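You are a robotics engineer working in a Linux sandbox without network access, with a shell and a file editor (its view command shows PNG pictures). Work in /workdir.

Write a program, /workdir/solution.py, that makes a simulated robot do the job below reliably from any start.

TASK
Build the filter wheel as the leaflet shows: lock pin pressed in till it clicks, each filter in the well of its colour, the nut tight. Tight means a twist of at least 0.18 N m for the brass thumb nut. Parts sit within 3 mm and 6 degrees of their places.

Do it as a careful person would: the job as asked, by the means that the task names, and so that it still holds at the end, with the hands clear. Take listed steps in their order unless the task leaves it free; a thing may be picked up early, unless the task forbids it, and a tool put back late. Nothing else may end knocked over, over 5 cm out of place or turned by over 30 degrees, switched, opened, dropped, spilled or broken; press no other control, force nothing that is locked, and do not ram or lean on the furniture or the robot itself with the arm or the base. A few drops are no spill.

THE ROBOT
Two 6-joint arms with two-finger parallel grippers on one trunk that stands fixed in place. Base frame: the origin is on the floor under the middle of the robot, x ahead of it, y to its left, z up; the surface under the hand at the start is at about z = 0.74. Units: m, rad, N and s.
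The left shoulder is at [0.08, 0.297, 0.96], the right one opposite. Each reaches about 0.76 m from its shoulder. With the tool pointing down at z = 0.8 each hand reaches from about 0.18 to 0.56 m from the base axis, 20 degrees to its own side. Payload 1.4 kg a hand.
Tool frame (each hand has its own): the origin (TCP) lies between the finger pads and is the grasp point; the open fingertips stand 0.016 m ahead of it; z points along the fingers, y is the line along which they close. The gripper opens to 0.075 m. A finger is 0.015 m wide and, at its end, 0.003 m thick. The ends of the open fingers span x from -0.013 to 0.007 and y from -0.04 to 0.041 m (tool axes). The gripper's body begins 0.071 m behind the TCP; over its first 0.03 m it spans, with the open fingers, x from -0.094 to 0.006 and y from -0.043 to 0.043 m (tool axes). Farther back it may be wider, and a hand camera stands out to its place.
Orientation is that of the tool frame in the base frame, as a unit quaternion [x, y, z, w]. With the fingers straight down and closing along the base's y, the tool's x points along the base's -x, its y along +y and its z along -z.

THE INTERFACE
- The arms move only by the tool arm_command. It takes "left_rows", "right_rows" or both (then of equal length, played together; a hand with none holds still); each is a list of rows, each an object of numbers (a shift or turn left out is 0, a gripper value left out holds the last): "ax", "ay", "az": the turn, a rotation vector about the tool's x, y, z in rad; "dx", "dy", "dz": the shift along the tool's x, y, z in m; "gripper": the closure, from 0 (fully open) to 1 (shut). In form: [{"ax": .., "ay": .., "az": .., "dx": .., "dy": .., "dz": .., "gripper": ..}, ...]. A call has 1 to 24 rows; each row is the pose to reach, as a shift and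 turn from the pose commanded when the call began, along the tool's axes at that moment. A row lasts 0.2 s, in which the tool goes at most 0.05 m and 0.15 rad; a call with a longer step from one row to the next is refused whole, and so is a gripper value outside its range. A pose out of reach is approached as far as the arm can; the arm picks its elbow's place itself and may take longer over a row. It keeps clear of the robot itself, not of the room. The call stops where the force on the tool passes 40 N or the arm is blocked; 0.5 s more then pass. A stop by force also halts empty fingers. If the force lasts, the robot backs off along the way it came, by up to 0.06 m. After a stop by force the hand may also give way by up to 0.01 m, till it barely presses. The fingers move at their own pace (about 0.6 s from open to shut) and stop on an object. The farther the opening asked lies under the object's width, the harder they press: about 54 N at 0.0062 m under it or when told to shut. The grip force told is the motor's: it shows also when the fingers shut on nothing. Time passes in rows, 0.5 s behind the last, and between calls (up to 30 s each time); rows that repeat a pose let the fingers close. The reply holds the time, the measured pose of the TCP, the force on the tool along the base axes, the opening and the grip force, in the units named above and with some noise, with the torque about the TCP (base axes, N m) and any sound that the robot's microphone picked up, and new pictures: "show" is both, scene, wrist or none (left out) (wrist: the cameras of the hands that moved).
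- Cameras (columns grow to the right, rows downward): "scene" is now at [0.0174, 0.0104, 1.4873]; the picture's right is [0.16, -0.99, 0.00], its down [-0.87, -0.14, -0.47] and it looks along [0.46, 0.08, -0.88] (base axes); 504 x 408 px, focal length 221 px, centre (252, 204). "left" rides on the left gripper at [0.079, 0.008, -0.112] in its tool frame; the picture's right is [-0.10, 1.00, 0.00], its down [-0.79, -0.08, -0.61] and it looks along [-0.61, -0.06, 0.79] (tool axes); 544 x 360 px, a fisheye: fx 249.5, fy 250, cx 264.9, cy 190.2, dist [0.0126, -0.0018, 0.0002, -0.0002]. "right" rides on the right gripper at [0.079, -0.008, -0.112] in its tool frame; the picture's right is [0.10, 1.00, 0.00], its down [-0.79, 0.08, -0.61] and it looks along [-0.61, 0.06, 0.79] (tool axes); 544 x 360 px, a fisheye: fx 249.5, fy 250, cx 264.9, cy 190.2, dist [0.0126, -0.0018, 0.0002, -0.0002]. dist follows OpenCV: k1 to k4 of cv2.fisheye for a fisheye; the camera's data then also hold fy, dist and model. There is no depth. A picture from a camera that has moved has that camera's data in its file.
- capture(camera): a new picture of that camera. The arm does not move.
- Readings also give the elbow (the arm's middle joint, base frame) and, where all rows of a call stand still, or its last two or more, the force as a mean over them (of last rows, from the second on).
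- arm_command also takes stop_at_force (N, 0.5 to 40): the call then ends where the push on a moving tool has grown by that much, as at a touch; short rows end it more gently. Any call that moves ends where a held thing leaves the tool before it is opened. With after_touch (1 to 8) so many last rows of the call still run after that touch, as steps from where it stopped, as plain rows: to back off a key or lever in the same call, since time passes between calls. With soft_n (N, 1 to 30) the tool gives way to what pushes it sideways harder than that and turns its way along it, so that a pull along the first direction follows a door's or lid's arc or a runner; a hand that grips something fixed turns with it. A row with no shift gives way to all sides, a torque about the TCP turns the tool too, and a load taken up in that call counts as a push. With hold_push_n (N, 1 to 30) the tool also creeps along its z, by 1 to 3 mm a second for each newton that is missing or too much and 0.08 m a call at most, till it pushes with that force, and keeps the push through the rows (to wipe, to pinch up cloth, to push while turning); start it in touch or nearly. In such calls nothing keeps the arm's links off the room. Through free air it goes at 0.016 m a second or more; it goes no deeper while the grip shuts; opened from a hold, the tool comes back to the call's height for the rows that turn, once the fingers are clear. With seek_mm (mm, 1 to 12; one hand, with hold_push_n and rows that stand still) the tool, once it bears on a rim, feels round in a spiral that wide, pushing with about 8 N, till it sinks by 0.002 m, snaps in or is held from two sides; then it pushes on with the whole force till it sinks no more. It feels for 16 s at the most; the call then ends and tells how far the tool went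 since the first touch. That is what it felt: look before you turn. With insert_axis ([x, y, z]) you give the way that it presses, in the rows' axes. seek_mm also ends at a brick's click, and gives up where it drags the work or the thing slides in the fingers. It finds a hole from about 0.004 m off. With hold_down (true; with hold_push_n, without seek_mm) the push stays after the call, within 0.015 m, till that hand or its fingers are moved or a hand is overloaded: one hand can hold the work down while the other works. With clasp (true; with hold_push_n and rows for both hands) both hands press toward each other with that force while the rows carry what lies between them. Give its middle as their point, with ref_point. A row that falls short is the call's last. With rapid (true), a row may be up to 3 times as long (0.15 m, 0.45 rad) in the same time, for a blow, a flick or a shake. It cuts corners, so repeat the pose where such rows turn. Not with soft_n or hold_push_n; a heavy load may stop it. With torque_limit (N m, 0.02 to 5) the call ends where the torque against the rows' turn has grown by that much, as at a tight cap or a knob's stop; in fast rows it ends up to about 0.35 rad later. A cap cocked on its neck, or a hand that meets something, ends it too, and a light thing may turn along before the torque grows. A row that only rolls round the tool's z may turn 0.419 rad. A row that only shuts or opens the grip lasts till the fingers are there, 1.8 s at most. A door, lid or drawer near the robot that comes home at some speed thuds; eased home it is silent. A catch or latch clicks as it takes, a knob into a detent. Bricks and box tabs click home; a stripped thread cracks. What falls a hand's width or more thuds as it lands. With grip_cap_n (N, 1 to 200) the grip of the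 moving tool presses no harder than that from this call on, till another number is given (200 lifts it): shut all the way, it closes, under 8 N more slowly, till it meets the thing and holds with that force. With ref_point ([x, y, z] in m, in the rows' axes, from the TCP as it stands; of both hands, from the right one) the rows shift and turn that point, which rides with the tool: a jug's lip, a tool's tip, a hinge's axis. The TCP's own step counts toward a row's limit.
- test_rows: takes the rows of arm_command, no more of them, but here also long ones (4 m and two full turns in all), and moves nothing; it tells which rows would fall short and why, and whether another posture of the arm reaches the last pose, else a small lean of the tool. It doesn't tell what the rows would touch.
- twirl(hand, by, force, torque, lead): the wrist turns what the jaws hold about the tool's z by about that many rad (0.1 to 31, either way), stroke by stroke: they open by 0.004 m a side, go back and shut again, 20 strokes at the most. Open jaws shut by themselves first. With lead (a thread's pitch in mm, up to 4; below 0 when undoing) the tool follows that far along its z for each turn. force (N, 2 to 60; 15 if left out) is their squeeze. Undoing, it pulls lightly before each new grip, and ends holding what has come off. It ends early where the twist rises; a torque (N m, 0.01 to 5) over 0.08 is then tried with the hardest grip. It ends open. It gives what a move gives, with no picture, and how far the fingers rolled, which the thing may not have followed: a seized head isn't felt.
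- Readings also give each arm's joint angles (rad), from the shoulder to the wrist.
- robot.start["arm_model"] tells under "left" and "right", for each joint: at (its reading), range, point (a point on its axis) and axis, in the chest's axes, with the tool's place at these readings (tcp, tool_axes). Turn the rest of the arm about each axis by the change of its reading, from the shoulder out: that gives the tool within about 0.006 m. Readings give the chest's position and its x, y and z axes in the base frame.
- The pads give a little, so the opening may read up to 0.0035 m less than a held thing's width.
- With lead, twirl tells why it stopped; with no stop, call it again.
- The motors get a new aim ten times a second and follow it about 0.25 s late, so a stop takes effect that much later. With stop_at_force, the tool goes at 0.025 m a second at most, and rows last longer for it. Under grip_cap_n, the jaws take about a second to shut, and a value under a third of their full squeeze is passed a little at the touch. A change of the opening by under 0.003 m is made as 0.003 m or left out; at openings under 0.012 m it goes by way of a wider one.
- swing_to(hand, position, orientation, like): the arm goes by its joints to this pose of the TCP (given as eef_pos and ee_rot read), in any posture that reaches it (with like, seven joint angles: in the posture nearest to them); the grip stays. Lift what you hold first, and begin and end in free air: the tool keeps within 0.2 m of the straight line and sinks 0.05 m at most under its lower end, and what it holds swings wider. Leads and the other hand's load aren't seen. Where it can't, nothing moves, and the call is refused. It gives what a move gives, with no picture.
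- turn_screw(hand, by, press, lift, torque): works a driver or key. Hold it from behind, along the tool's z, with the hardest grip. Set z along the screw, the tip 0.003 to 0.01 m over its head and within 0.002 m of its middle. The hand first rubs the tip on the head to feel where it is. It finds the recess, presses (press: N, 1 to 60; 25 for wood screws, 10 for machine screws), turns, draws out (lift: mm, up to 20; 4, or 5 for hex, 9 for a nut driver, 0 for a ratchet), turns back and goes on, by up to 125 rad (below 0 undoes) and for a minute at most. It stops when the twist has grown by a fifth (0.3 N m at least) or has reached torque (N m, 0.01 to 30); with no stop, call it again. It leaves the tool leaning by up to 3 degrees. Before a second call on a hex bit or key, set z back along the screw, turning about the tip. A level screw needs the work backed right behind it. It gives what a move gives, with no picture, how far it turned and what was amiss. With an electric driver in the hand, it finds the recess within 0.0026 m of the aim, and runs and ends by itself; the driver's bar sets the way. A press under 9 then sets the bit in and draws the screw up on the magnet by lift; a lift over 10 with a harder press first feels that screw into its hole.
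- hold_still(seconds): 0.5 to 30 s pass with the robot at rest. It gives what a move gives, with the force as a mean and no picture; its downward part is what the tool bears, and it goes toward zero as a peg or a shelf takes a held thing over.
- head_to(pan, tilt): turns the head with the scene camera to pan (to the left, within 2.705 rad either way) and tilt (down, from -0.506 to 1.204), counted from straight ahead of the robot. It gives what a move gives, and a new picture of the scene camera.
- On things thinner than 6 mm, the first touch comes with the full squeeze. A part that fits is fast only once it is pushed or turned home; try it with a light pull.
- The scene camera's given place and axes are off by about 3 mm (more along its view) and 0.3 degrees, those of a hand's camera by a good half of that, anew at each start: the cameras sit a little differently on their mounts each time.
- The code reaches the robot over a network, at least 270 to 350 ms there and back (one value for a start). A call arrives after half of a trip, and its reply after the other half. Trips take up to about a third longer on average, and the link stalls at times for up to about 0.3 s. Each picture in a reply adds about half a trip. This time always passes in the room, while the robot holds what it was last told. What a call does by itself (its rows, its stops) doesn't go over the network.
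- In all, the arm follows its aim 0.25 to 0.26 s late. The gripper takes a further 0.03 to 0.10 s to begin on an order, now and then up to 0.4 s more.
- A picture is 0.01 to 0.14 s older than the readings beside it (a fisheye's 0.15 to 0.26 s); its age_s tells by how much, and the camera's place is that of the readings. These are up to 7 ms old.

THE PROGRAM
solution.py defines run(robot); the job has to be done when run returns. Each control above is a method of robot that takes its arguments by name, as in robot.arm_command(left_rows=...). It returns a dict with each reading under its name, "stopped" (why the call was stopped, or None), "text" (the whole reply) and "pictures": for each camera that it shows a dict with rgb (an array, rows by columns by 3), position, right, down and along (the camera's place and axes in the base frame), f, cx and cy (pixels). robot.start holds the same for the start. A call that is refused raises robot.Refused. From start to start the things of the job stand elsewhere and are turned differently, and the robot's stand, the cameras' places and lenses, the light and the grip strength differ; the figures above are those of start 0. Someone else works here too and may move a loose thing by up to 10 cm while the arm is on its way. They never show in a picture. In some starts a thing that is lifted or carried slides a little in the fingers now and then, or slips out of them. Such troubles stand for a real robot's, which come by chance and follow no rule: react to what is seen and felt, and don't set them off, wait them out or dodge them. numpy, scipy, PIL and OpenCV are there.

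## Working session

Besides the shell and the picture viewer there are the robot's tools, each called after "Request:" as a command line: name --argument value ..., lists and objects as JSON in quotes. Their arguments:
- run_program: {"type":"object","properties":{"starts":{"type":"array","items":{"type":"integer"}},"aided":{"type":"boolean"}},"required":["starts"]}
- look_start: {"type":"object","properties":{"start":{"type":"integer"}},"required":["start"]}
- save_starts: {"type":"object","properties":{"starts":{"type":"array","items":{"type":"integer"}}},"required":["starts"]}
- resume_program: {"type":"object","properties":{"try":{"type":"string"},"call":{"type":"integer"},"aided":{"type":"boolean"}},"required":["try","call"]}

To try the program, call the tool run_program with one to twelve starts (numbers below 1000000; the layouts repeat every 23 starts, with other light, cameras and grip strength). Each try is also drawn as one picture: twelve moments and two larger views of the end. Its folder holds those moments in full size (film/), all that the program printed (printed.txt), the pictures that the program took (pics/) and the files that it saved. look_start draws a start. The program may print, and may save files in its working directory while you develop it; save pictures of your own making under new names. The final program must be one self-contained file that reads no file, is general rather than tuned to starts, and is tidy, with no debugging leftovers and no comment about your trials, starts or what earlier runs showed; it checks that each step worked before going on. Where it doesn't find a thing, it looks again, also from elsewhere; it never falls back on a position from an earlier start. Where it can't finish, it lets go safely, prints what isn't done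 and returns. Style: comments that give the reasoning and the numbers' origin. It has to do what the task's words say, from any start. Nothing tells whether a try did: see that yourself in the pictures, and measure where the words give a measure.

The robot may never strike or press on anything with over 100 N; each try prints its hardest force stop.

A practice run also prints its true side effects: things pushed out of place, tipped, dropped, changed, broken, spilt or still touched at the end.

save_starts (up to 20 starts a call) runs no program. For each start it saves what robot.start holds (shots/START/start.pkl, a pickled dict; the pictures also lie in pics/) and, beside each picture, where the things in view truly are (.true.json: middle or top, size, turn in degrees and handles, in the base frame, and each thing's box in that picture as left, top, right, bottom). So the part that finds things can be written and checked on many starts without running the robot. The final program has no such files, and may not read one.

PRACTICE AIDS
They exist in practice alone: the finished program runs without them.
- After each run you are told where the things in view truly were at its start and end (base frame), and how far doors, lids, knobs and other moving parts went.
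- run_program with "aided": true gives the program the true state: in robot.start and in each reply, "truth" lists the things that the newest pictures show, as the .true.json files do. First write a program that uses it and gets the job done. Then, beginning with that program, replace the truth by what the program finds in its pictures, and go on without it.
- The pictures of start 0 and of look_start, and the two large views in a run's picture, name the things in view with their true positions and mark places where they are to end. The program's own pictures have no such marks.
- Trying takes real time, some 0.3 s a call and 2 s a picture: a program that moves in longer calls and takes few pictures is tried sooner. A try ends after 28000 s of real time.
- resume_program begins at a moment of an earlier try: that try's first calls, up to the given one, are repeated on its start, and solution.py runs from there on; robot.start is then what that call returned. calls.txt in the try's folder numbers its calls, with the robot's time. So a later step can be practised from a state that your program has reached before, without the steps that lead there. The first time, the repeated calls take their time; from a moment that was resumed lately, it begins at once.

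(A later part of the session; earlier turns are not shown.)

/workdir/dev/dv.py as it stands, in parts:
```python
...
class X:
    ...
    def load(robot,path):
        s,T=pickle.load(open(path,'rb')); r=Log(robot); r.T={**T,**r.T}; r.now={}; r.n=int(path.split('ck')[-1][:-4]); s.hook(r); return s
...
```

Request:
run_program --starts '[2,3,4,5,9,10,14,18,19,20,21,22]' --aided true

```text
start 2: the program ran to its end; ended at 1844 s after 539 calls; force stops 1, the hardest at 40 N; side effects: none; picture: runs/038_start2/film.png
truly, at the start (base frame, m): filter viewer lamp middle [0.469, 0.117, 0.792], turned 169.0 degrees; opal diffuser middle [0.354, 0.337, 0.746], turned 56.0 degrees; brass collar middle [0.464, 0.552, 0.747], turned -87.0 degrees; filter turret middle [0.53, 0.427, 0.757], turned 15.0 degrees; red filter cell middle [0.415, -0.052, 0.748], turned -152.0 degrees; orange filter cell middle [0.476, -0.035, 0.748], turned -92.0 degrees; yellow filter cell middle [0.568, -0.081, 0.748], turned -156.0 degrees; green filter cell middle [0.387, -0.133, 0.748], turned 177.0 degrees; blue filter cell middle [0.461, -0.112, 0.748], turned 121.0 degrees; purple filter cell middle [0.676, -0.091, 0.748], turned -174.0 degrees; keeper ring middle [0.521, -0.343, 0.747], turned 155.0 degrees; thick washer middle [0.353, -0.21, 0.745], turned 20.0 degrees; brass thumb nut middle [0.48, -0.251, 0.747], turned 30.0 degrees; lock pin middle [0.339, 0.266, 0.747], turned -160.0 degrees; pin holder middle [0.375, 0.475, 0.75], turned -90.0 degrees
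truly, at the end (base frame, m): filter viewer lamp middle [0.469, 0.117, 0.792], turned 169.0 degrees; filter turret middle [0.461, 0.118, 0.809], turned 170.0 degrees; red filter cell middle [0.48, 0.168, 0.804], turned -133.0 degrees; orange filter cell middle [0.431, 0.15, 0.804], turned -72.0 degrees; yellow filter cell middle [0.422, 0.099, 0.804], turned -134.0 degrees; green filter cell middle [0.461, 0.066, 0.804], turned -163.0 degrees; blue filter cell middle [0.51, 0.083, 0.804], turned 141.0 degrees; purple filter cell middle [0.519, 0.134, 0.804], turned -69.0 degrees; keeper ring middle [0.471, 0.117, 0.819], turned -143.0 degrees; thick washer middle [0.471, 0.117, 0.832], turned 57.0 degrees; brass thumb nut middle [0.471, 0.116, 0.844], turned 24.0 degrees; lock pin middle [0.384, 0.133, 0.798], turned -153.0 degrees; pin holder middle [0.375, 0.475, 0.75], turned -90.0 degrees
ok 13

start 3: the program ran to its end; ended at 1884 s after 549 calls; force stops 0; side effects: none; picture: runs/038_start3/film.png
truly, at the start (base frame, m): filter viewer lamp middle [0.529, 0.069, 0.792], turned -84.0 degrees; opal diffuser middle [0.463, 0.498, 0.746], turned -121.0 degrees; brass collar middle [0.421, 0.294, 0.747], turned 22.0 degrees; filter turret middle [0.581, 0.322, 0.757], turned 103.0 degrees; red filter cell middle [0.41, -0.203, 0.748], turned -71.0 degrees; orange filter cell middle [0.567, -0.267, 0.748], turned 70.0 degrees; yellow filter cell middle [0.396, -0.015, 0.748], turned 12.0 degrees; green filter cell middle [0.467, -0.371, 0.748], turned -11.0 degrees; blue filter cell middle [0.682, -0.007, 0.748], turned 61.0 degrees; purple filter cell middle [0.533, -0.177, 0.748], turned 178.0 degrees; keeper ring middle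 [0.448, -0.105, 0.747], turned -89.0 degrees; thick washer middle [0.757, -0.159, 0.745], turned -62.0 degrees; brass thumb nut middle [0.675, -0.098, 0.747], turned -96.0 degrees; lock pin middle [0.384, 0.157, 0.747], turned -121.0 degrees
truly, at the end (base frame, m): filter viewer lamp middle [0.529, 0.069, 0.792], turned -84.0 degrees; filter turret middle [0.53, 0.061, 0.809], turned -84.0 degrees; red filter cell middle [0.478, 0.066, 0.804], turned -51.0 degrees; orange filter cell middle [0.509, 0.024, 0.804], turned 72.0 degrees; yellow filter cell middle [0.56, 0.029, 0.804], turned 22.0 degrees; green filter cell middle [0.581, 0.077, 0.804], turned 31.0 degrees; blue filter cell middle [0.55, 0.119, 0.804], turned 25.0 degrees; purple filter cell middle [0.499, 0.113, 0.804], turned -151.0 degrees; keeper ring middle [0.53, 0.071, 0.819], turned -66.0 degrees; thick washer middle [0.529, 0.071, 0.832], turned -31.0 degrees; brass thumb nut middle [0.529, 0.071, 0.844], turned -99.0 degrees; lock pin middle [0.538, -0.016, 0.798], turned 150.0 degrees; pin holder middle [0.425, 0.425, 0.75], turned -90.0 degrees
ok 13

start 4: the program ran to its end; ended at 1542 s after 468 calls; force stops 0; side effects: none; picture: runs/038_start4/film.png
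truly, at the start (base frame, m): filter viewer lamp middle [0.532, 0.04, 0.792], turned -91.0 degrees; opal diffuser middle [0.377, 0.229, 0.746], turned -50.0 degrees; brass collar middle [0.358, 0.317, 0.747], turned -96.0 degrees; filter turret middle [0.563, 0.279, 0.757], turned 19.0 degrees; red filter cell middle [0.506, -0.192, 0.748], turned 148.0 degrees; orange filter cell middle [0.476, -0.13, 0.748], turned -72.0 degrees; yellow filter cell middle [0.659, -0.214, 0.748], turned -167.0 degrees; green filter cell middle [0.582, -0.399, 0.748], turned 143.0 degrees; blue filter cell middle [0.394, 0.048, 0.748], turned 108.0 degrees; purple filter cell middle [0.603, -0.098, 0.748], turned 89.0 degrees; keeper ring middle [0.382, -0.146, 0.747], turned 127.0 degrees; thick washer middle [0.697, -0.315, 0.745], turned 81.0 degrees; brass thumb nut middle [0.579, -0.254, 0.747], turned -66.0 degrees; lock pin middle [0.403, 0.447, 0.747], turned 4.0 degrees; pin holder middle [0.425, 0.375, 0.75], turned -90.0 degrees
truly, at the end (base frame, m): filter viewer lamp middle [0.532, 0.04, 0.792], turned -91.0 degrees; filter turret middle [0.532, 0.031, 0.809], turned -91.0 degrees; red filter cell middle [0.48, 0.043, 0.804], turned 178.0 degrees; orange filter cell middle [0.505, -0.003, 0.804], turned -62.0 degrees; yellow filter cell middle [0.557, -0.004, 0.804], turned -148.0 degrees; green filter cell middle [0.584, 0.041, 0.804], turned 172.0 degrees; blue filter cell middle [0.558, 0.086, 0.804], turned 128.0 degrees; purple filter cell middle [0.507, 0.088, 0.804], turned 109.0 degrees; keeper ring middle [0.532, 0.042, 0.819], turned 147.0 degrees; thick washer middle [0.532, 0.042, 0.832], turned 118.0 degrees; brass thumb nut middle [0.532, 0.042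, 0.844], turned -52.0 degrees; pin holder middle [0.425, 0.375, 0.75], turned -90.0 degrees
ok 13

start 5: the program ran to its end; ended at 1245 s after 372 calls; force stops 0; side effects: none; picture: runs/038_start5/film.png
truly, at the start (base frame, m): filter viewer lamp middle [0.443, 0.115, 0.792], turned -178.0 degrees; opal diffuser middle [0.339, 0.282, 0.746], turned -82.0 degrees; brass collar middle [0.407, 0.318, 0.747], turned -17.0 degrees; filter turret middle [0.531, 0.324, 0.757], turned -3.0 degrees; red filter cell middle [0.388, -0.031, 0.748], turned -87.0 degrees; orange filter cell middle [0.587, 0.045, 0.748], turned 63.0 degrees; yellow filter cell middle [0.4, -0.092, 0.748], turned 171.0 degrees; green filter cell middle [0.372, -0.366, 0.748], turned 54.0 degrees; blue filter cell middle [0.596, -0.108, 0.748], turned 32.0 degrees; purple filter cell middle [0.449, -0.034, 0.748], turned 108.0 degrees; keeper ring middle [0.505, -0.322, 0.747], turned -157.0 degrees; thick washer middle [0.626, -0.237, 0.745], turned 112.0 degrees; brass thumb nut middle [0.44, -0.215, 0.747], turned -27.0 degrees; lock pin middle [0.364, 0.481, 0.747], turned 163.0 degrees; pin holder middle [0.375, 0.425, 0.75], turned -90.0 degrees
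truly, at the end (base frame, m): filter viewer lamp middle [0.443, 0.115, 0.792], turned -178.0 degrees; filter turret middle [0.434, 0.115, 0.809], turned -178.0 degrees; red filter cell middle [0.443, 0.168, 0.804], turned -118.0 degrees; orange filter cell middle [0.398, 0.14, 0.804], turned 14.0 degrees; yellow filter cell middle [0.4, 0.088, 0.804], turned -168.0 degrees; green filter cell middle [0.447, 0.063, 0.804], turned 104.0 degrees; blue filter cell middle [0.491, 0.092, 0.804], turned 52.0 degrees; purple filter cell middle [0.489, 0.144, 0.804], turned 128.0 degrees; keeper ring middle [0.445, 0.116, 0.819], turned -107.0 degrees; thick washer middle [0.445, 0.116, 0.832], turned 152.0 degrees; brass thumb nut middle [0.445, 0.116, 0.844], turned 2.0 degrees; lock pin middle [0.357, 0.112, 0.798], turned 81.0 degrees; pin holder middle [0.375, 0.425, 0.75], turned -90.0 degrees
ok 13

start 9: the program ran to its end; ended at 1443 s after 437 calls; force stops 0; side effects: none; picture: runs/038_start9/film.png
truly, at the start (base frame, m): filter viewer lamp middle [0.417, 0.133, 0.792], turned 153.0 degrees; opal diffuser middle [0.296, 0.386, 0.746], turned 54.0 degrees; brass collar middle [0.402, 0.557, 0.747], turned -92.0 degrees; filter turret middle [0.49, 0.398, 0.757], turned 8.0 degrees; red filter cell middle [0.383, -0.209, 0.748], turned -104.0 degrees; orange filter cell middle [0.399, -0.303, 0.748], turned 140.0 degrees; yellow filter cell middle [0.41, -0.081, 0.748], turned 1.0 degrees; green filter cell middle [0.325, -0.332, 0.748], turned 49.0 degrees; blue filter cell middle [0.534, -0.172, 0.748], turned -180.0 degrees; purple filter cell middle [0.542, -0.092, 0.748], turned 65.0 degrees; keeper ring middle [0.325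, -0.05, 0.747], turned -90.0 degrees; thick washer middle [0.474, -0.131, 0.745], turned 90.0 degrees; brass thumb nut middle [0.483, -0.047, 0.747], turned 74.0 degrees; lock pin middle [0.297, 0.584, 0.747], turned -158.0 degrees; pin holder middle [0.325, 0.475, 0.75], turned -90.0 degrees
truly, at the end (base frame, m): filter viewer lamp middle [0.417, 0.133, 0.792], turned 153.0 degrees; filter turret middle [0.409, 0.137, 0.809], turned 153.0 degrees; red filter cell middle [0.442, 0.178, 0.804], turned -64.0 degrees; orange filter cell middle [0.391, 0.176, 0.804], turned -110.0 degrees; yellow filter cell middle [0.366, 0.129, 0.804], turned 21.0 degrees; green filter cell middle [0.395, 0.086, 0.804], turned 20.0 degrees; blue filter cell middle [0.447, 0.089, 0.804], turned -150.0 degrees; purple filter cell middle [0.471, 0.135, 0.804], turned 85.0 degrees; keeper ring middle [0.418, 0.133, 0.819], turned -60.0 degrees; thick washer middle [0.418, 0.132, 0.832], turned 120.0 degrees; brass thumb nut middle [0.419, 0.132, 0.844], turned -135.0 degrees; lock pin middle [0.341, 0.173, 0.798], turned 102.0 degrees; pin holder middle [0.325, 0.475, 0.75], turned -90.0 degrees
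ok 13

start 10: the program ran to its end; ended at 1431 s after 426 calls; force stops 0; side effects: none; picture: runs/038_start10/film.png
truly, at the start (base frame, m): filter viewer lamp middle [0.522, 0.041, 0.792], turned -91.0 degrees; opal diffuser middle [0.378, 0.137, 0.746], turned 154.0 degrees; brass collar middle [0.38, 0.269, 0.747], turned 44.0 degrees; filter turret middle [0.581, 0.297, 0.757], turned 166.0 degrees; red filter cell middle [0.612, -0.343, 0.748], turned -131.0 degrees; orange filter cell middle [0.456, -0.202, 0.748], turned -120.0 degrees; yellow filter cell middle [0.524, -0.331, 0.748], turned 110.0 degrees; green filter cell middle [0.512, -0.12, 0.748], turned 19.0 degrees; blue filter cell middle [0.637, -0.192, 0.748], turned -4.0 degrees; purple filter cell middle [0.394, -0.087, 0.748], turned -33.0 degrees; keeper ring middle [0.703, -0.307, 0.747], turned -160.0 degrees; thick washer middle [0.543, -0.196, 0.745], turned -38.0 degrees; brass thumb nut middle [0.453, -0.147, 0.747], turned 70.0 degrees; lock pin middle [0.553, 0.426, 0.747], turned -55.0 degrees; pin holder middle [0.425, 0.375, 0.75], turned -90.0 degrees
truly, at the end (base frame, m): filter viewer lamp middle [0.522, 0.041, 0.792], turned -91.0 degrees; filter turret middle [0.522, 0.032, 0.809], turned -91.0 degrees; red filter cell middle [0.47, 0.044, 0.804], turned -91.0 degrees; orange filter cell middle [0.495, -0.001, 0.804], turned -100.0 degrees; yellow filter cell middle [0.547, -0.003, 0.804], turned 138.0 degrees; green filter cell middle [0.574, 0.042, 0.804], turned 19.0 degrees; blue filter cell middle [0.55, 0.087, 0.804], turned 24.0 degrees; purple filter cell middle [0.497, 0.088, 0.804], turned -14.0 degrees; keeper ring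 middle [0.522, 0.043, 0.819], turned -121.0 degrees; thick washer middle [0.522, 0.043, 0.832], turned -7.0 degrees; brass thumb nut middle [0.522, 0.043, 0.844], turned 81.0 degrees; lock pin middle [0.52, -0.045, 0.798], turned 142.0 degrees; pin holder middle [0.425, 0.375, 0.75], turned -90.0 degrees
ok 13

start 14: the program ran to its end; ended at 1904 s after 567 calls; force stops 0; side effects: none; picture: runs/038_start14/film.png
truly, at the start (base frame, m): filter viewer lamp middle [0.51, -0.012, 0.792], turned -90.0 degrees; opal diffuser middle [0.438, 0.138, 0.746], turned 25.0 degrees; brass collar middle [0.52, 0.453, 0.747], turned 11.0 degrees; filter turret middle [0.582, 0.254, 0.757], turned 69.0 degrees; red filter cell middle [0.581, -0.202, 0.748], turned 17.0 degrees; orange filter cell middle [0.638, -0.063, 0.748], turned 95.0 degrees; yellow filter cell middle [0.522, -0.241, 0.748], turned 42.0 degrees; green filter cell middle [0.607, -0.34, 0.748], turned -158.0 degrees; blue filter cell middle [0.671, -0.001, 0.748], turned -174.0 degrees; purple filter cell middle [0.38, -0.087, 0.748], turned -174.0 degrees; keeper ring middle [0.416, -0.232, 0.747], turned -94.0 degrees; thick washer middle [0.382, -0.324, 0.745], turned 46.0 degrees; brass thumb nut middle [0.548, -0.316, 0.747], turned 57.0 degrees; lock pin middle [0.446, 0.434, 0.747], turned -130.0 degrees; pin holder middle [0.425, 0.325, 0.75], turned -90.0 degrees
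truly, at the end (base frame, m): filter viewer lamp middle [0.51, -0.012, 0.792], turned -90.0 degrees; filter turret middle [0.51, -0.021, 0.809], turned -90.0 degrees; red filter cell middle [0.458, -0.01, 0.804], turned 48.0 degrees; orange filter cell middle [0.484, -0.055, 0.804], turned 85.0 degrees; yellow filter cell middle [0.536, -0.055, 0.804], turned 62.0 degrees; green filter cell middle [0.562, -0.01, 0.804], turned -128.0 degrees; blue filter cell middle [0.536, 0.035, 0.804], turned -155.0 degrees; purple filter cell middle [0.484, 0.035, 0.804], turned -153.0 degrees; keeper ring middle [0.51, -0.01, 0.819], turned -74.0 degrees; thick washer middle [0.51, -0.01, 0.832], turned 127.0 degrees; brass thumb nut middle [0.51, -0.01, 0.844], turned 74.0 degrees; lock pin middle [0.51, -0.098, 0.798], turned -87.0 degrees; pin holder middle [0.425, 0.325, 0.75], turned -90.0 degrees
ok 13

start 18: the program ran to its end; ended at 1315 s after 393 calls; force stops 0; side effects: none; picture: runs/038_start18/film.png
truly, at the start (base frame, m): filter viewer lamp middle [0.458, 0.172, 0.792], turned 92.0 degrees; opal diffuser middle [0.325, 0.168, 0.746], turned 156.0 degrees; brass collar middle [0.323, 0.453, 0.747], turned 87.0 degrees; filter turret middle [0.513, 0.457, 0.757], turned 3.0 degrees; red filter cell middle [0.384, -0.189, 0.748], turned -59.0 degrees; orange filter cell middle [0.324, -0.218, 0.748], turned -66.0 degrees; yellow filter cell middle [0.522, -0.238, 0.748], turned -15.0 degrees; green filter cell middle [0.434, -0.251, 0.748], turned 159.0 degrees; blue filter cell middle [0.369, 0.029, 0.748], turned 178.0 degrees; purple filter cell middle [0.592, -0.089, 0.748], turned -160.0 degrees; keeper ring middle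 [0.433, -0.052, 0.747], turned -3.0 degrees; thick washer middle [0.605, 0.244, 0.745], turned -37.0 degrees; brass thumb nut middle [0.572, -0.155, 0.747], turned -65.0 degrees; lock pin middle [0.497, 0.334, 0.747], turned 7.0 degrees; pin holder middle [0.375, 0.525, 0.75], turned -90.0 degrees
truly, at the end (base frame, m): filter viewer lamp middle [0.458, 0.172, 0.792], turned 92.0 degrees; filter turret middle [0.458, 0.18, 0.809], turned 92.0 degrees; red filter cell middle [0.51, 0.172, 0.804], turned -18.0 degrees; orange filter cell middle [0.482, 0.216, 0.804], turned -17.0 degrees; yellow filter cell middle [0.43, 0.214, 0.804], turned 25.0 degrees; green filter cell middle [0.406, 0.168, 0.804], turned -121.0 degrees; blue filter cell middle [0.434, 0.124, 0.804], turned -161.0 degrees; purple filter cell middle [0.486, 0.126, 0.804], turned -129.0 degrees; keeper ring middle [0.458, 0.17, 0.819], turned 16.0 degrees; thick washer middle [0.458, 0.17, 0.832], turned -36.0 degrees; brass thumb nut middle [0.458, 0.17, 0.844], turned -47.0 degrees; lock pin middle [0.455, 0.258, 0.798], turned 91.0 degrees; pin holder middle [0.375, 0.525, 0.75], turned -90.0 degrees
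ok 13

start 19: the program ran to its end; ended at 1313 s after 391 calls; force stops 0; side effects: none; picture: runs/038_start19/film.png
truly, at the start (base frame, m): filter viewer lamp middle [0.505, 0.154, 0.792], turned -89.0 degrees; opal diffuser middle [0.339, 0.282, 0.746], turned 162.0 degrees; brass collar middle [0.385, 0.345, 0.747], turned 146.0 degrees; filter turret middle [0.541, 0.389, 0.757], turned -69.0 degrees; red filter cell middle [0.558, -0.039, 0.748], turned -50.0 degrees; orange filter cell middle [0.428, -0.257, 0.748], turned -152.0 degrees; yellow filter cell middle [0.501, -0.133, 0.748], turned 119.0 degrees; green filter cell middle [0.337, 0.124, 0.748], turned 13.0 degrees; blue filter cell middle [0.359, -0.241, 0.748], turned 128.0 degrees; purple filter cell middle [0.349, -0.133, 0.748], turned -28.0 degrees; keeper ring middle [0.445, -0.028, 0.747], turned -140.0 degrees; thick washer middle [0.503, -0.194, 0.745], turned -177.0 degrees; brass thumb nut middle [0.335, 0.0, 0.747], turned 30.0 degrees; lock pin middle [0.365, 0.418, 0.747], turned -12.0 degrees; pin holder middle [0.375, 0.475, 0.75], turned -90.0 degrees
truly, at the end (base frame, m): filter viewer lamp middle [0.505, 0.154, 0.792], turned -89.0 degrees; filter turret middle [0.505, 0.146, 0.809], turned -89.0 degrees; red filter cell middle [0.452, 0.156, 0.804], turned -50.0 degrees; orange filter cell middle [0.48, 0.111, 0.804], turned -48.0 degrees; yellow filter cell middle [0.532, 0.112, 0.804], turned 130.0 degrees; green filter cell middle [0.557, 0.157, 0.804], turned 24.0 degrees; blue filter cell middle [0.53, 0.201, 0.804], turned 178.0 degrees; purple filter cell middle [0.479, 0.201, 0.804], turned 21.0 degrees; keeper ring middle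 [0.505, 0.156, 0.819], turned -120.0 degrees; thick washer middle [0.505, 0.157, 0.832], turned -148.0 degrees; brass thumb nut middle [0.505, 0.156, 0.844], turned 49.0 degrees; pin holder middle [0.375, 0.475, 0.75], turned -90.0 degrees
ok 13

start 20: the program ran to its end; ended at 1300 s after 383 calls; force stops 0; side effects: none; picture: runs/038_start20/film.png
truly, at the start (base frame, m): filter viewer lamp middle [0.483, 0.118, 0.792], turned -89.0 degrees; opal diffuser middle [0.387, 0.366, 0.746], turned -90.0 degrees; brass collar middle [0.423, 0.312, 0.747], turned -40.0 degrees; filter turret middle [0.549, 0.417, 0.757], turned 81.0 degrees; red filter cell middle [0.549, -0.097, 0.748], turned -12.0 degrees; orange filter cell middle [0.615, 0.148, 0.748], turned -70.0 degrees; yellow filter cell middle [0.484, -0.214, 0.748], turned -150.0 degrees; green filter cell middle [0.55, -0.165, 0.748], turned -154.0 degrees; blue filter cell middle [0.426, -0.293, 0.748], turned -115.0 degrees; purple filter cell middle [0.458, -0.106, 0.748], turned 104.0 degrees; keeper ring middle [0.377, -0.055, 0.747], turned 101.0 degrees; thick washer middle [0.388, -0.203, 0.745], turned -132.0 degrees; brass thumb nut middle [0.339, 0.044, 0.747], turned 57.0 degrees; lock pin middle [0.554, 0.265, 0.747], turned -26.0 degrees; pin holder middle [0.375, 0.475, 0.75], turned -90.0 degrees
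truly, at the end (base frame, m): filter viewer lamp middle [0.483, 0.118, 0.792], turned -89.0 degrees; filter turret middle [0.483, 0.11, 0.809], turned -88.0 degrees; red filter cell middle [0.431, 0.119, 0.804], turned 18.0 degrees; orange filter cell middle [0.459, 0.074, 0.804], turned -59.0 degrees; yellow filter cell middle [0.51, 0.076, 0.804], turned -120.0 degrees; green filter cell middle [0.534, 0.122, 0.804], turned -153.0 degrees; blue filter cell middle [0.508, 0.167, 0.804], turned -14.0 degrees; purple filter cell middle [0.455, 0.165, 0.804], turned 133.0 degrees; keeper ring middle [0.483, 0.12, 0.819], turned 131.0 degrees; thick washer middle [0.483, 0.12, 0.832], turned -93.0 degrees; brass thumb nut middle [0.483, 0.12, 0.844], turned 79.0 degrees; pin holder middle [0.375, 0.475, 0.75], turned -90.0 degrees
ok 13

start 21: the program ran to its end; ended at 1359 s after 402 calls; force stops 0; side effects: none; picture: runs/038_start21/film.png
truly, at the start (base frame, m): filter viewer lamp middle [0.48, 0.141, 0.792], turned 176.0 degrees; opal diffuser middle [0.527, 0.559, 0.746], turned 43.0 degrees; brass collar middle [0.397, 0.301, 0.747], turned -78.0 degrees; filter turret middle [0.556, 0.372, 0.757], turned 20.0 degrees; red filter cell middle [0.424, -0.119, 0.748], turned -103.0 degrees; orange filter cell middle [0.73, -0.16, 0.748], turned 14.0 degrees; yellow filter cell middle [0.642, -0.009, 0.748], turned -73.0 degrees; green filter cell middle [0.648, -0.1, 0.748], turned 9.0 degrees; blue filter cell middle [0.381, -0.187, 0.748], turned -34.0 degrees; purple filter cell middle [0.572, -0.042, 0.748], turned -160.0 degrees; keeper ring middle [0.451, -0.026, 0.747], turned 11.0 degrees; thick washer middle [0.576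, -0.286, 0.745], turned 143.0 degrees; brass thumb nut middle [0.517, -0.178, 0.747], turned 126.0 degrees; lock pin middle [0.398, 0.39, 0.747], turned 166.0 degrees; pin holder middle [0.425, 0.475, 0.75], turned -90.0 degrees
truly, at the end (base frame, m): filter viewer lamp middle [0.48, 0.141, 0.792], turned 176.0 degrees; filter turret middle [0.472, 0.142, 0.809], turned 176.0 degrees; red filter cell middle [0.485, 0.193, 0.804], turned -63.0 degrees; orange filter cell middle [0.439, 0.17, 0.804], turned 53.0 degrees; yellow filter cell middle [0.435, 0.118, 0.804], turned -53.0 degrees; green filter cell middle [0.478, 0.09, 0.804], turned 29.0 degrees; blue filter cell middle [0.525, 0.113, 0.804], turned 6.0 degrees; purple filter cell middle [0.528, 0.165, 0.804], turned -149.0 degrees; keeper ring middle [0.482, 0.141, 0.819], turned 32.0 degrees; thick washer middle [0.482, 0.142, 0.832], turned -168.0 degrees; brass thumb nut middle [0.482, 0.141, 0.844], turned 147.0 degrees; lock pin middle [0.394, 0.147, 0.798], turned -127.0 degrees; pin holder middle [0.425, 0.475, 0.75], turned -90.0 degrees
ok 13

start 22: the program ran to its end; ended at 1343 s after 394 calls; force stops 0; side effects: none; picture: runs/038_start22/film.png
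truly, at the start (base frame, m): filter viewer lamp middle [0.459, 0.075, 0.792], turned 152.0 degrees; opal diffuser middle [0.285, 0.299, 0.746], turned 70.0 degrees; brass collar middle [0.463, 0.558, 0.747], turned -38.0 degrees; filter turret middle [0.448, 0.355, 0.757], turned 13.0 degrees; red filter cell middle [0.338, -0.241, 0.748], turned -79.0 degrees; orange filter cell middle [0.388, -0.339, 0.748], turned -53.0 degrees; yellow filter cell middle [0.442, -0.124, 0.748], turned -69.0 degrees; green filter cell middle [0.278, -0.217, 0.748], turned -113.0 degrees; blue filter cell middle [0.525, -0.118, 0.748], turned -1.0 degrees; purple filter cell middle [0.486, -0.194, 0.748], turned 50.0 degrees; keeper ring middle [0.325, -0.106, 0.747], turned -89.0 degrees; thick washer middle [0.277, 0.196, 0.745], turned -160.0 degrees; brass thumb nut middle [0.676, -0.03, 0.747], turned 139.0 degrees; lock pin middle [0.257, 0.355, 0.747], turned -150.0 degrees
truly, at the end (base frame, m): filter viewer lamp middle [0.459, 0.075, 0.792], turned 152.0 degrees; filter turret middle [0.452, 0.079, 0.809], turned 152.0 degrees; red filter cell middle [0.486, 0.12, 0.804], turned -39.0 degrees; orange filter cell middle [0.433, 0.118, 0.804], turned -43.0 degrees; yellow filter cell middle [0.409, 0.072, 0.804], turned -49.0 degrees; green filter cell middle [0.436, 0.028, 0.804], turned -2.0 degrees; blue filter cell middle [0.489, 0.03, 0.804], turned 20.0 degrees; purple filter cell middle [0.513, 0.075, 0.804], turned 70.0 degrees; keeper ring middle [0.461, 0.074, 0.819], turned -59.0 degrees; thick washer middle [0.46, 0.074, 0.832], turned 99.0 degrees; brass thumb nut middle [0.461, 0.074, 0.844], turned 149.0 degrees; lock pin middle [0.383, 0.116,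 0.798], turned 100.0 degrees; pin holder middle [0.325, 0.475, 0.75], turned -90.0 degrees
ok 13
```

```bash
cd /workdir; cat > tmp/nt7.py <<'E'
import sys,pickle,glob,numpy as np
for d in sorted(glob.glob('/workdir/runs/%s_*'%sys.argv[1])):
    st,rec=pickle.load(open(d+'/rec.pkl','rb'))
    idx=[i for i,r in enumerate(rec) if 'torque_limit' in r[2]]
    if not idx: continue
    side='left' if 'left_rows' in rec[idx[-1]][2] else 'right'
    def y(i,n='nut'):
        t=[x for x in rec[i][3].get('truth') or [] if n in x['name']]; return int(t[0]['yaw']) if t else 999
    y0=y(idx[0]-1); out=[]
    for i in range(idx[-1],len(rec)):
        r=rec[i][3]
        if r[side+'_finger_force']>20: out.append('%d:%.2f'%((y0-y(i)+180)%360-180,r[side+'_ft_torque'][2]))
        elif out and out[-1]!='|': out.append('|')
    print(d[-7:],len(idx),'wash',(y(idx[-1],'washer')-y(idx[0],'washer')+180)%360-180,*out)
E
python tmp/nt7.py 038; for d in runs/038_*; do echo "== $d"; ./L $(basename $d) -s 130 | grep -v -E 'torque grew|seated pin False 0.00|^END|heard a snap' ; done
```

```text
start10 26 wash 0 1:-0.07 2:0.17 4:0.36 7:0.45 7:0.01 | 7:0.01 7:0.25 9:0.37 9:0.05 |
start14 31 wash 0 1:-0.05 1:0.15 2:0.26 4:0.28 6:0.35 8:0.35 10:0.35 11:0.46 12:0.06 | 12:0.09 12:0.28 13:0.49 13:-0.04 |
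start18 23 wash 0 4:-0.02 4:0.22 6:0.29 8:0.39 8:0.03 | 8:0.03 8:0.24 9:0.24 9:0.21 9:0.13 9:0.13 9:0.27 10:0.49 10:0.11 |
start19 24 wash -1 0:-0.03 0:0.20 1:0.19 3:0.22 5:0.32 7:0.45 7:-0.04 | 7:0.01 7:0.28 8:0.34 10:0.43 10:-0.01 |
_start2 24 wash 0 1:-0.07 1:0.16 3:0.24 5:0.25 6:0.33 8:0.35 10:0.39 10:0.01 | 10:0.04 10:0.23 11:0.49 11:-0.03 |
start20 24 wash 0 -1:-0.03 -1:0.14 1:0.21 3:0.23 4:0.27 6:0.35 8:0.48 8:-0.01 | 8:0.12 8:0.33 10:0.57 10:-0.15 |
start21 23 wash 0 2:-0.12 2:0.15 4:0.24 6:0.31 8:0.41 8:-0.03 | 8:0.13 8:0.23 9:0.51 9:-0.03 |
start22 24 wash 0 1:-0.09 1:0.14 3:0.25 5:0.25 7:0.36 9:0.39 9:-0.02 | 9:0.02 9:0.23 9:0.38 9:-0.03 |
_start3 26 wash 0 4:-0.11 4:0.22 6:0.32 8:0.37 9:-0.04 | 9:0.07 9:0.35 11:0.26 13:0.35 16:0.47 16:-0.01 |
_start4 29 wash -2 2:-0.06 3:0.22 5:0.26 7:0.30 9:0.35 11:0.36 13:0.34 15:0.46 15:0.01 | 15:0.05 16:0.22 16:0.12 16:0.15 16:0.32 17:0.45 17:-0.10 |
_start5 23 wash 0 0:-0.05 0:0.17 2:0.20 3:0.28 5:0.29 7:0.33 9:0.37 9:0.02 | 9:-0.03 9:0.24 9:0.26 9:0.23 9:0.25 10:0.24 10:0.34 11:0.46 11:-0.03 |
_start9 23 wash 0 2:-0.06 2:0.19 3:0.27 3:0.22 3:0.16 3:0.18 4:0.21 5:0.30 7:0.32 8:0.39 8:0.01 | 8:-0.01 8:0.11 8:0.18 8:0.37 8:-0.09 |
== runs/038_start10
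  #104  right=23 t 362.1  heard: snap
== runs/038_start14
>> Setback: the collar is not where it was
 LOCATE collar {'c': array([0.59, 0.4 , 0.75]), 'yaw': -5.0, 'tilt': 0, 'z': [0.74, 0.754]}
 located [ 4.1  1.4 -0.9] tilt 0 {'c': array([0.59, 0.4 , 0.75]), 'yaw': -5.0, 'tilt': 0, 'z': [0.74, 0.754]}
 SLIDE left [0.01 0.04 0.  ] {'c': array([ 0.67, -0.  ,  0.75]), 'yaw': -174.0, 'tilt': 0, 'z': [0.74, 0.756]}
>> Setback: the blue is not where it was
 LOCATE blue {'c': array([0.67, 0.02, 0.76]), 'yaw': -161.0, 'tilt': 90, 'z': [0.734, 0.778]}
 located [ 3.8  4.8 -2.6] tilt 90 {'c': array([0.67, 0.02, 0.76]), 'yaw': -161.0, 'tilt': 90, 'z': [0.734, 0.778]}
 SLIDE left [-0.07  0.12  0.  ] {'c': array([0.67, 0.02, 0.76]), 'yaw': -161.0, 'tilt': 90, 'z': [0.734, 0.778]}
 SLIDE left [-0.02  0.14  0.  ] {'c': array([0.66, 0.04, 0.75]), 'yaw': -165.0, 'tilt': 180, 'z': [0.74, 0.756]}
 SLIDE left [-0.02  0.14  0.  ] {'c': array([0.66, 0.04, 0.75]), 'yaw': -165.0, 'tilt': 180, 'z': [0.74, 0.756]}
>> Setback: the blue is not where it was
 LOCATE blue {'c': array([0.66, 0.04, 0.75]), 'yaw': -165.0, 'tilt': 180, 'z': [0.74, 0.756]}
 located [ 4.3  2.9 -2.8] tilt 0 {'c': array([0.66, 0.04, 0.75]), 'yaw': -165.0, 'tilt': 180, 'z': [0.74, 0.756]}
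  #157  right=23 t 544.2  heard: snap
== runs/038_start18
>> Setback: the keeper is not where it was
 LOCATE keeper {'c': array([ 0.39, -0.02,  0.75]), 'yaw': -3.0, 'tilt': 0, 'z': [0.74, 0.754]}
 located [ 2.3  1.6 -0.6] tilt 0 {'c': array([ 0.39, -0.02,  0.75]), 'yaw': -3.0, 'tilt': 0, 'z': [0.74, 0.754]}
  #104  left=23 t 363.0  heard: snap
== runs/038_start19
>> Setback: that is the washer, not the diffuser
>> Setback: the orange is not where it was
 LOCATE orange {'c': array([ 0.37, -0.29,  0.75]), 'yaw': -150.0, 'tilt': 0, 'z': [0.74, 0.756]}
 located [-0.7 -0.7  0.5] tilt 0 {'c': array([ 0.37, -0.29,  0.75]), 'yaw': -150.0, 'tilt': 0, 'z': [0.74, 0.756]}
  #106  left=23 t 364.3  heard: snap
== runs/038_start2
>> Setback: the purple stays on a rim
>> Setback: the yellow stays on a rim
>> Setback: the keeper stays on a rim
>> Setback: the nut is not where it was
 LOCATE nut {'c': array([ 0.45, -0.34,  0.75]), 'yaw': 38.0, 'tilt': 0, 'z': [0.74, 0.755]}
 located [-1.7 -0.5  0.1] tilt 0 {'c': array([ 0.45, -0.34,  0.75]), 'yaw': 38.0, 'tilt': 0, 'z': [0.74, 0.755]}
>> Setback: the nut is not where it was
 LOCATE nut {'c': array([ 0.44, -0.33,  0.75]), 'yaw': 46.0, 'tilt': 0, 'z': [0.74, 0.755]}
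 located [-1.3  0.3  0.1] tilt 0 {'c': array([ 0.44, -0.33,  0.75]), 'yaw': 46.0, 'tilt': 0, 'z': [0.74, 0.755]}
  #94  left=23 t 336.1 STOP stopped in row 10 (left hand): the force on the tool passed its limit at 40 N (the readings are from a
  #393  right=8 t 1352.3 STOP stopped in row 7 (right hand): the held thing left the tool; the commanded pose is now the measured 
== runs/038_start20
  #101  left=23 t 357.3  heard: snap
== runs/038_start21
  #126  left=23 t 420.9  heard: snap
== runs/038_start22
>> Setback: that is the washer, not the diffuser
  #119  left=23 t 403.5  heard: snap
== runs/038_start3
>> Setback: the diffuser is not where it was
 LOCATE diffuser {'c': array([0.46, 0.5 , 0.75]), 'yaw': -120.0, 'tilt': 0, 'z': [0.74, 0.752]}
 located [-4.1 -1.9 -0.9] tilt 0 {'c': array([0.46, 0.5 , 0.75]), 'yaw': -120.0, 'tilt': 0, 'z': [0.74, 0.752]}
>> Setback: the blue stays on a rim
>> Setback: the orange is not where it was
 LOCATE orange {'c': array([ 0.57, -0.27,  0.75]), 'yaw': 71.0, 'tilt': 0, 'z': [0.74, 0.756]}
 located [-0.2  0.  -1.7] tilt 0 {'c': array([ 0.57, -0.27,  0.75]), 'yaw': 71.0, 'tilt': 0, 'z': [0.74, 0.756]}
 SLIDE right [-0.04 -0.    0.  ] {'c': array([ 0.76, -0.16,  0.74]), 'yaw': -62.0, 'tilt': 0, 'z': [0.74, 0.75]}
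 SLIDE right [-0.04 -0.    0.  ] {'c': array([ 0.75, -0.16,  0.74]), 'yaw': -64.0, 'tilt': 0, 'z': [0.74, 0.75]}
 SLIDE right [-0.04 -0.    0.  ] {'c': array([ 0.75, -0.16,  0.74]), 'yaw': -64.0, 'tilt': 0, 'z': [0.74, 0.75]}
  #29  left=8 t 107.9 STOP stopped in row 8 (left hand): the held thing left the tool; the commanded pose is now the measured one 
  #133  right=23 t 450.5  heard: snap
== runs/038_start4
  #127  right=23 t 440.7  heard: snap
== runs/038_start5
  #99  left=23 t 347.4  heard: snap
== runs/038_start9
>> Setback: the nut is not where it was
 LOCATE nut {'c': array([ 0.46, -0.05,  0.75]), 'yaw': 116.0, 'tilt': 90, 'z': [0.734, 0.774]}
 located [-1.8  3.9 -0.8] tilt 90 {'c': array([ 0.46, -0.05,  0.75]), 'yaw': 116.0, 'tilt': 90, 'z': [0.734, 0.774]}
  #133  left=23 t 439.2  heard: snap
  #291  left=14 t 947.6 STOP stopped in row 3 (left hand): the held thing left the tool; the commanded pose is now the measured on
```

```bash
cd /workdir; ./L 038_start2 | awk '/^STEP purple/{f=1} /^STEP washer/{f=0} f' | sed -E 's/ +/ /g' | cut -c1-130 | awk '/^STEP (blue|green|orange|red)/{g=1} /^STEP (purple|yellow|keeper)/{g=0} !g' | head -150
```

```text
STEP purple #98 err [-1. 1. -0.]
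 grip right merit 1.7 tilt 0>0 to [0.52 0.13 0.8 ]
 held #109 lean 50 open 31.2 agr 0.84 err [-1.7 0.2 -1.5] tilt 1 true 0
 above #114 bel [ 4.8 -1.1 13.6] t1 true [ 7.1 0.9 12.8] t2 agr 0.69 lamp 0.71
 lower #115 bel [ 3.6 -3. 5.5] t2 true [ 6.3 -0.3 4.8] t1 agr -1.00 lamp 0.72
 above #116 bel [ 3.1 -0.2 12.3] t3 true [ 5.7 2.7 10.8] t1 agr 0.68 lamp 0.73
 lower #117 bel [ 3.3 -3.3 6.9] t0 true [ 6.3 -0.3 5.8] t4 agr -1.00 lamp 0.75
 above #118 bel [ 2.1 -1.3 12.1] t2 true [ 4.9 1.5 10.8] t4 agr -1.00 lamp 0.73
 lower #119 bel [ 1.3 -3.2 7. ] t0 true [ 4.3 -0.6 5.8] t6 agr -1.00 lamp 0.74
 above #120 bel [ 5.8 0.5 11.7] t1 true [ 9.6 3.5 10.8] t6 agr -1.00 lamp 0.74
 lower #121 bel [ 4.6 -1.5 7. ] t1 true [7.9 2.1 6.8] t7 agr -1.00 lamp 0.76
 above #122 bel [ 5.2 -2.6 11.8] t1 true [ 9.2 0.3 11.8] t7 agr -1.00 lamp 0.74
 lower #123 bel [ 3.9 -5.6 7. ] t1 true [ 7.7 -2. 6.8] t9 agr -1.00 lamp 0.75
 above #124 bel [ 4.2 1. 12.2] t6 true [ 8.5 4.2 12.8] t8 agr 0.56 lamp 0.73
 lower #126 bel [ 2.4 -1.2 9.9] t4 true [6.7 2.9 9.8] t15 agr -1.00 lamp 0.64
>> Setback: the purple stays on a rim
RECOVER #126 the purple stays on a rim
 above #131 bel [ 95.2 434.7 -22.9] t90 true [ 93.8 435.4 -18.2] t71 agr 0.78 lamp 0.95
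 lower #132 bel [ 95.4 438.4 -50.1] t90 true [ 94.2 438.6 -45.2] t70 agr 0.75 lamp -1.00
STEP purple #139 err [-1. 1. -0.]
 grip right merit 2.0 tilt -90>-90 to [ 0.34 -0.06 0.76]
 held #146 lean -0 open 30.8 agr 0.55 err [-1.6 0.5 0. ] tilt 90 true 90
 above #150 bel [138. 225. -19.] t89 true [137.9 224. -21.2] t90 agr 0.64 lamp 0.85
 lower #151 bel [142.3 223. -46.4] t90 true [142.2 222.8 -48.2] t91 agr 0.61 lamp 0.89
STEP purple #155 err [-2. 1. -0.]
 grip right merit 1.6 tilt -90>0 to [0.52 0.13 0.8 ]
 held #163 lean -34 open 30.4 agr 0.86 err [-2.4 1.9 -0.1] tilt 88 true 90
 confirm #167 lamp 0.66 [-2.1 1.3 -0.4]
 above #168 bel [ 2.5 -0.3 12.7] t0 true [ 3.2 0.2 11.8] t3 agr 0.81 lamp 0.71
 lower #169 bel [ 4.4 -3.4 5.6] t0 true [ 4.9 -3.6 4.8] t2 agr 0.74 lamp 0.67
 above #170 bel [ 3.7 -1. 14.9] t0 true [ 4.3 -0.6 13.8] t2 agr 0.85 lamp 0.72
 lower #171 bel [ 4.1 -3.5 5.3] t1 true [ 4.9 -3.6 4.8] t2 agr 0.77 lamp 0.66
 above #172 bel [ 1.5 -1.4 15.2] t0 true [ 1.4 -1.2 14.8] t3 agr 0.83 lamp 0.73
 lower #173 bel [ 0.5 -0.9 0.4] t0 true [ 1.2 -0.2 -0.2] t2 agr 0.75 lamp 0.65
 seated purple True 0.46 #176 bel [ 0.2 -0.2 0.7] t0 true [ 0.2 -0.4 -0.2] t0 agr 0.87 lamp 0.70
STEP yellow #211 err [-1. 1. -0.]
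 grip right merit 2.1 tilt 0>0 to [0.42 0.1 0.8 ]
 held #222 lean 30 open 30.4 agr 0.79 err [-3.3 0.1 -0.1] tilt 2 true 0
 above #227 bel [ 4.9 -1.2 13.6] t1 true [ 3.6 -3.7 11.8] t1 agr 0.78 lamp 0.87
 lower #228 bel [ 3.3 -2. 6.1] t0 true [ 2.6 -3.9 4.8] t2 agr 0.78 lamp 0.86
 above #229 bel [ 4.5 -0.3 13.3] t1 true [ 3.4 -2.7 11.8] t1 agr 0.78 lamp 0.87
 lower #230 bel [ 2.9 -2.4 6. ] t0 true [ 1.6 -4.1 4.8] t2 agr 0.80 lamp 0.86
 above #231 bel [ 2.2 -1.9 13.8] t0 true [ 1.6 -4.1 12.8] t2 agr 0.78 lamp 0.88
 lower #232 bel [ 0.5 -1.7 5.4] t0 true [-0.5 -3.5 4.8] t2 agr 0.80 lamp 0.87
 above #233 bel [ 6.1 0.4 13.2] t0 true [ 5.1 -1.4 11.8] t2 agr 0.80 lamp 0.88
 lower #234 bel [ 5.7 -0.9 5.9] t0 true [ 4.4 -2.5 4.8] t2 agr 0.78 lamp 0.86
 above #235 bel [ 3.8 -2.1 13.8] t0 true [ 2.6 -3.9 12.8] t2 agr 0.78 lamp 0.87
 lower #236 bel [ 3.9 -3.4 5.9] t0 true [ 3. -5.9 4.8] t2 agr 0.79 lamp 0.87
 above #237 bel [ 3.2 2.5 12.8] t1 true [ 2.8 0.2 11.8] t1 agr 0.78 lamp 0.87
 lower #238 bel [3.8 0.9 5.6] t0 true [ 3. -0.8 4.8] t2 agr 0.79 lamp 0.86
>> Setback: the yellow stays on a rim
RECOVER #238 the yellow stays on a rim
 above #242 bel [ 60.1 131.4 -29.2] t2 true [ 58. 130.2 -30.2] t1 agr 0.85 lamp 0.85
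 lower #243 bel [ 57.1 134. -54.3] t0 true [ 56.5 132.9 -56.2] t2 agr 0.81 lamp 0.88
STEP yellow #251 err [-1. 2. -0.]
 grip left merit 2.6 tilt 0>0 to [0.42 0.1 0.8 ]
 held #258 lean 0 open 30.8 agr 0.89 err [-1.3 1.6 -0. ] tilt 0 true 0
 above #263 bel [ 0.6 -0.5 13. ] t0 true [ 0.8 -0.2 11.8] t0 agr 0.89 lamp 0.82
 lower #264 bel [ 0.3 -0.1 0.2] t0 true [-0.3 0.6 -0.2] t0 agr 0.89 lamp 0.82
 seated yellow True 0.63 #267 bel [ 0.1 0. -0. ] t0 true [-0.3 0.6 -0.2] t0 agr 0.89 lamp 0.83
STEP keeper #301 err [-1. 1. -0.]
 grip right merit 2.2 tilt 0>0 to [0.47 0.12 0.82]
 held #309 lean 40 open 38.4 agr 0.90 err [-5.5 2.4 0.7] tilt 2 true 0
 above #314 bel [ 5. -2.6 23.7] t1 true [ 2.4 -7.1 22. ] t2 agr 0.78 lamp 0.81
 lower #315 bel [ 2.7 -1.8 16.1] t0 true [ 0.2 -6.5 14. ] t2 agr 0.71 lamp 0.81
 above #316 bel [ 4.3 -0.7 21. ] t1 true [ 2. -5.1 19. ] t1 agr 0.75 lamp 0.82
 lower #317 bel [ 3.6 -2.4 15.8] t0 true [ 1.2 -6.3 14. ] t2 agr 0.69 lamp 0.81
 above #318 bel [ 1.9 -1. 23.3] t1 true [ 0. -5.5 22. ] t2 agr 0.78 lamp 0.80
 lower #319 bel [ 1.7 -2.7 15.9] t0 true [-0.8 -6.7 14. ] t2 agr 0.71 lamp 0.82
 above #320 bel [ 6.2 0. 22.4] t1 true [ 3.9 -4.7 21. ] t2 agr 0.78 lamp 0.82
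 lower #321 bel [ 4.9 -0.9 15.8] t0 true [ 2. -5.1 14. ] t2 agr 0.73 lamp 0.81
 above #322 bel [ 4.7 -2.6 22.5] t0 true [ 2.4 -7.1 21. ] t2 agr 0.79 lamp 0.80
 lower #323 bel [ 3.6 -4.3 15.8] t0 true [ 1.6 -8.2 14. ] t2 agr 0.72 lamp 0.81
 above #324 bel [ 3.7 -0.2 23.9] t0 true [ 0.8 -4.3 23. ] t2 agr 0.78 lamp 0.80
 lower #325 bel [ 2. -0.3 15.6] t0 true [-0.2 -4.5 14. ] t2 agr 0.72 lamp 0.80
>> Setback: the keeper stays on a rim
RECOVER #325 the keeper stays on a rim
 above #330 bel [-42.1 167.6 -44.4] t0 true [-46.3 164.8 -46. ] t2 agr 0.82 lamp 0.81
 lower #331 bel [-46.2 169.8 -68.9] t0 true [-50. 168.2 -71. ] t2 agr 0.86 lamp 0.84
STEP keeper #339 err [-0. 2. -0.]
 grip left merit 2.4 tilt 0>0 to [0.47 0.12 0.82]
 held #346 lean 30 open 38.4 agr 0.92 err [-0.6 1.3 -0.2] tilt 0 true 0
 above #351 bel [ 0.9 -0.8 22.4] t0 true [ 1. -0.2 22. ] t0 agr 0.84 lamp 0.87
 lower #352 bel [ 0.9 -0.1 5.5] t1 true [ 1. -0.2 5. ] t0 agr 0.80 lamp 0.85
 above #352 bel [ 0.9 -0.1 5.5] t1 true [ 1. -0.2 5. ] t0 agr 0.80 lamp 0.85
 lower #353 bel [-0.2 -0.4 0.4] t0 true [ 0. -0.4 -0. ] t0 agr 0.81 lamp 0.88
 seated keeper True 0.57 #356 bel [-0.3 -0.1 0.3] t0 true [ 0. -0.4 -0. ] t0 agr 0.85 lamp 0.87
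```

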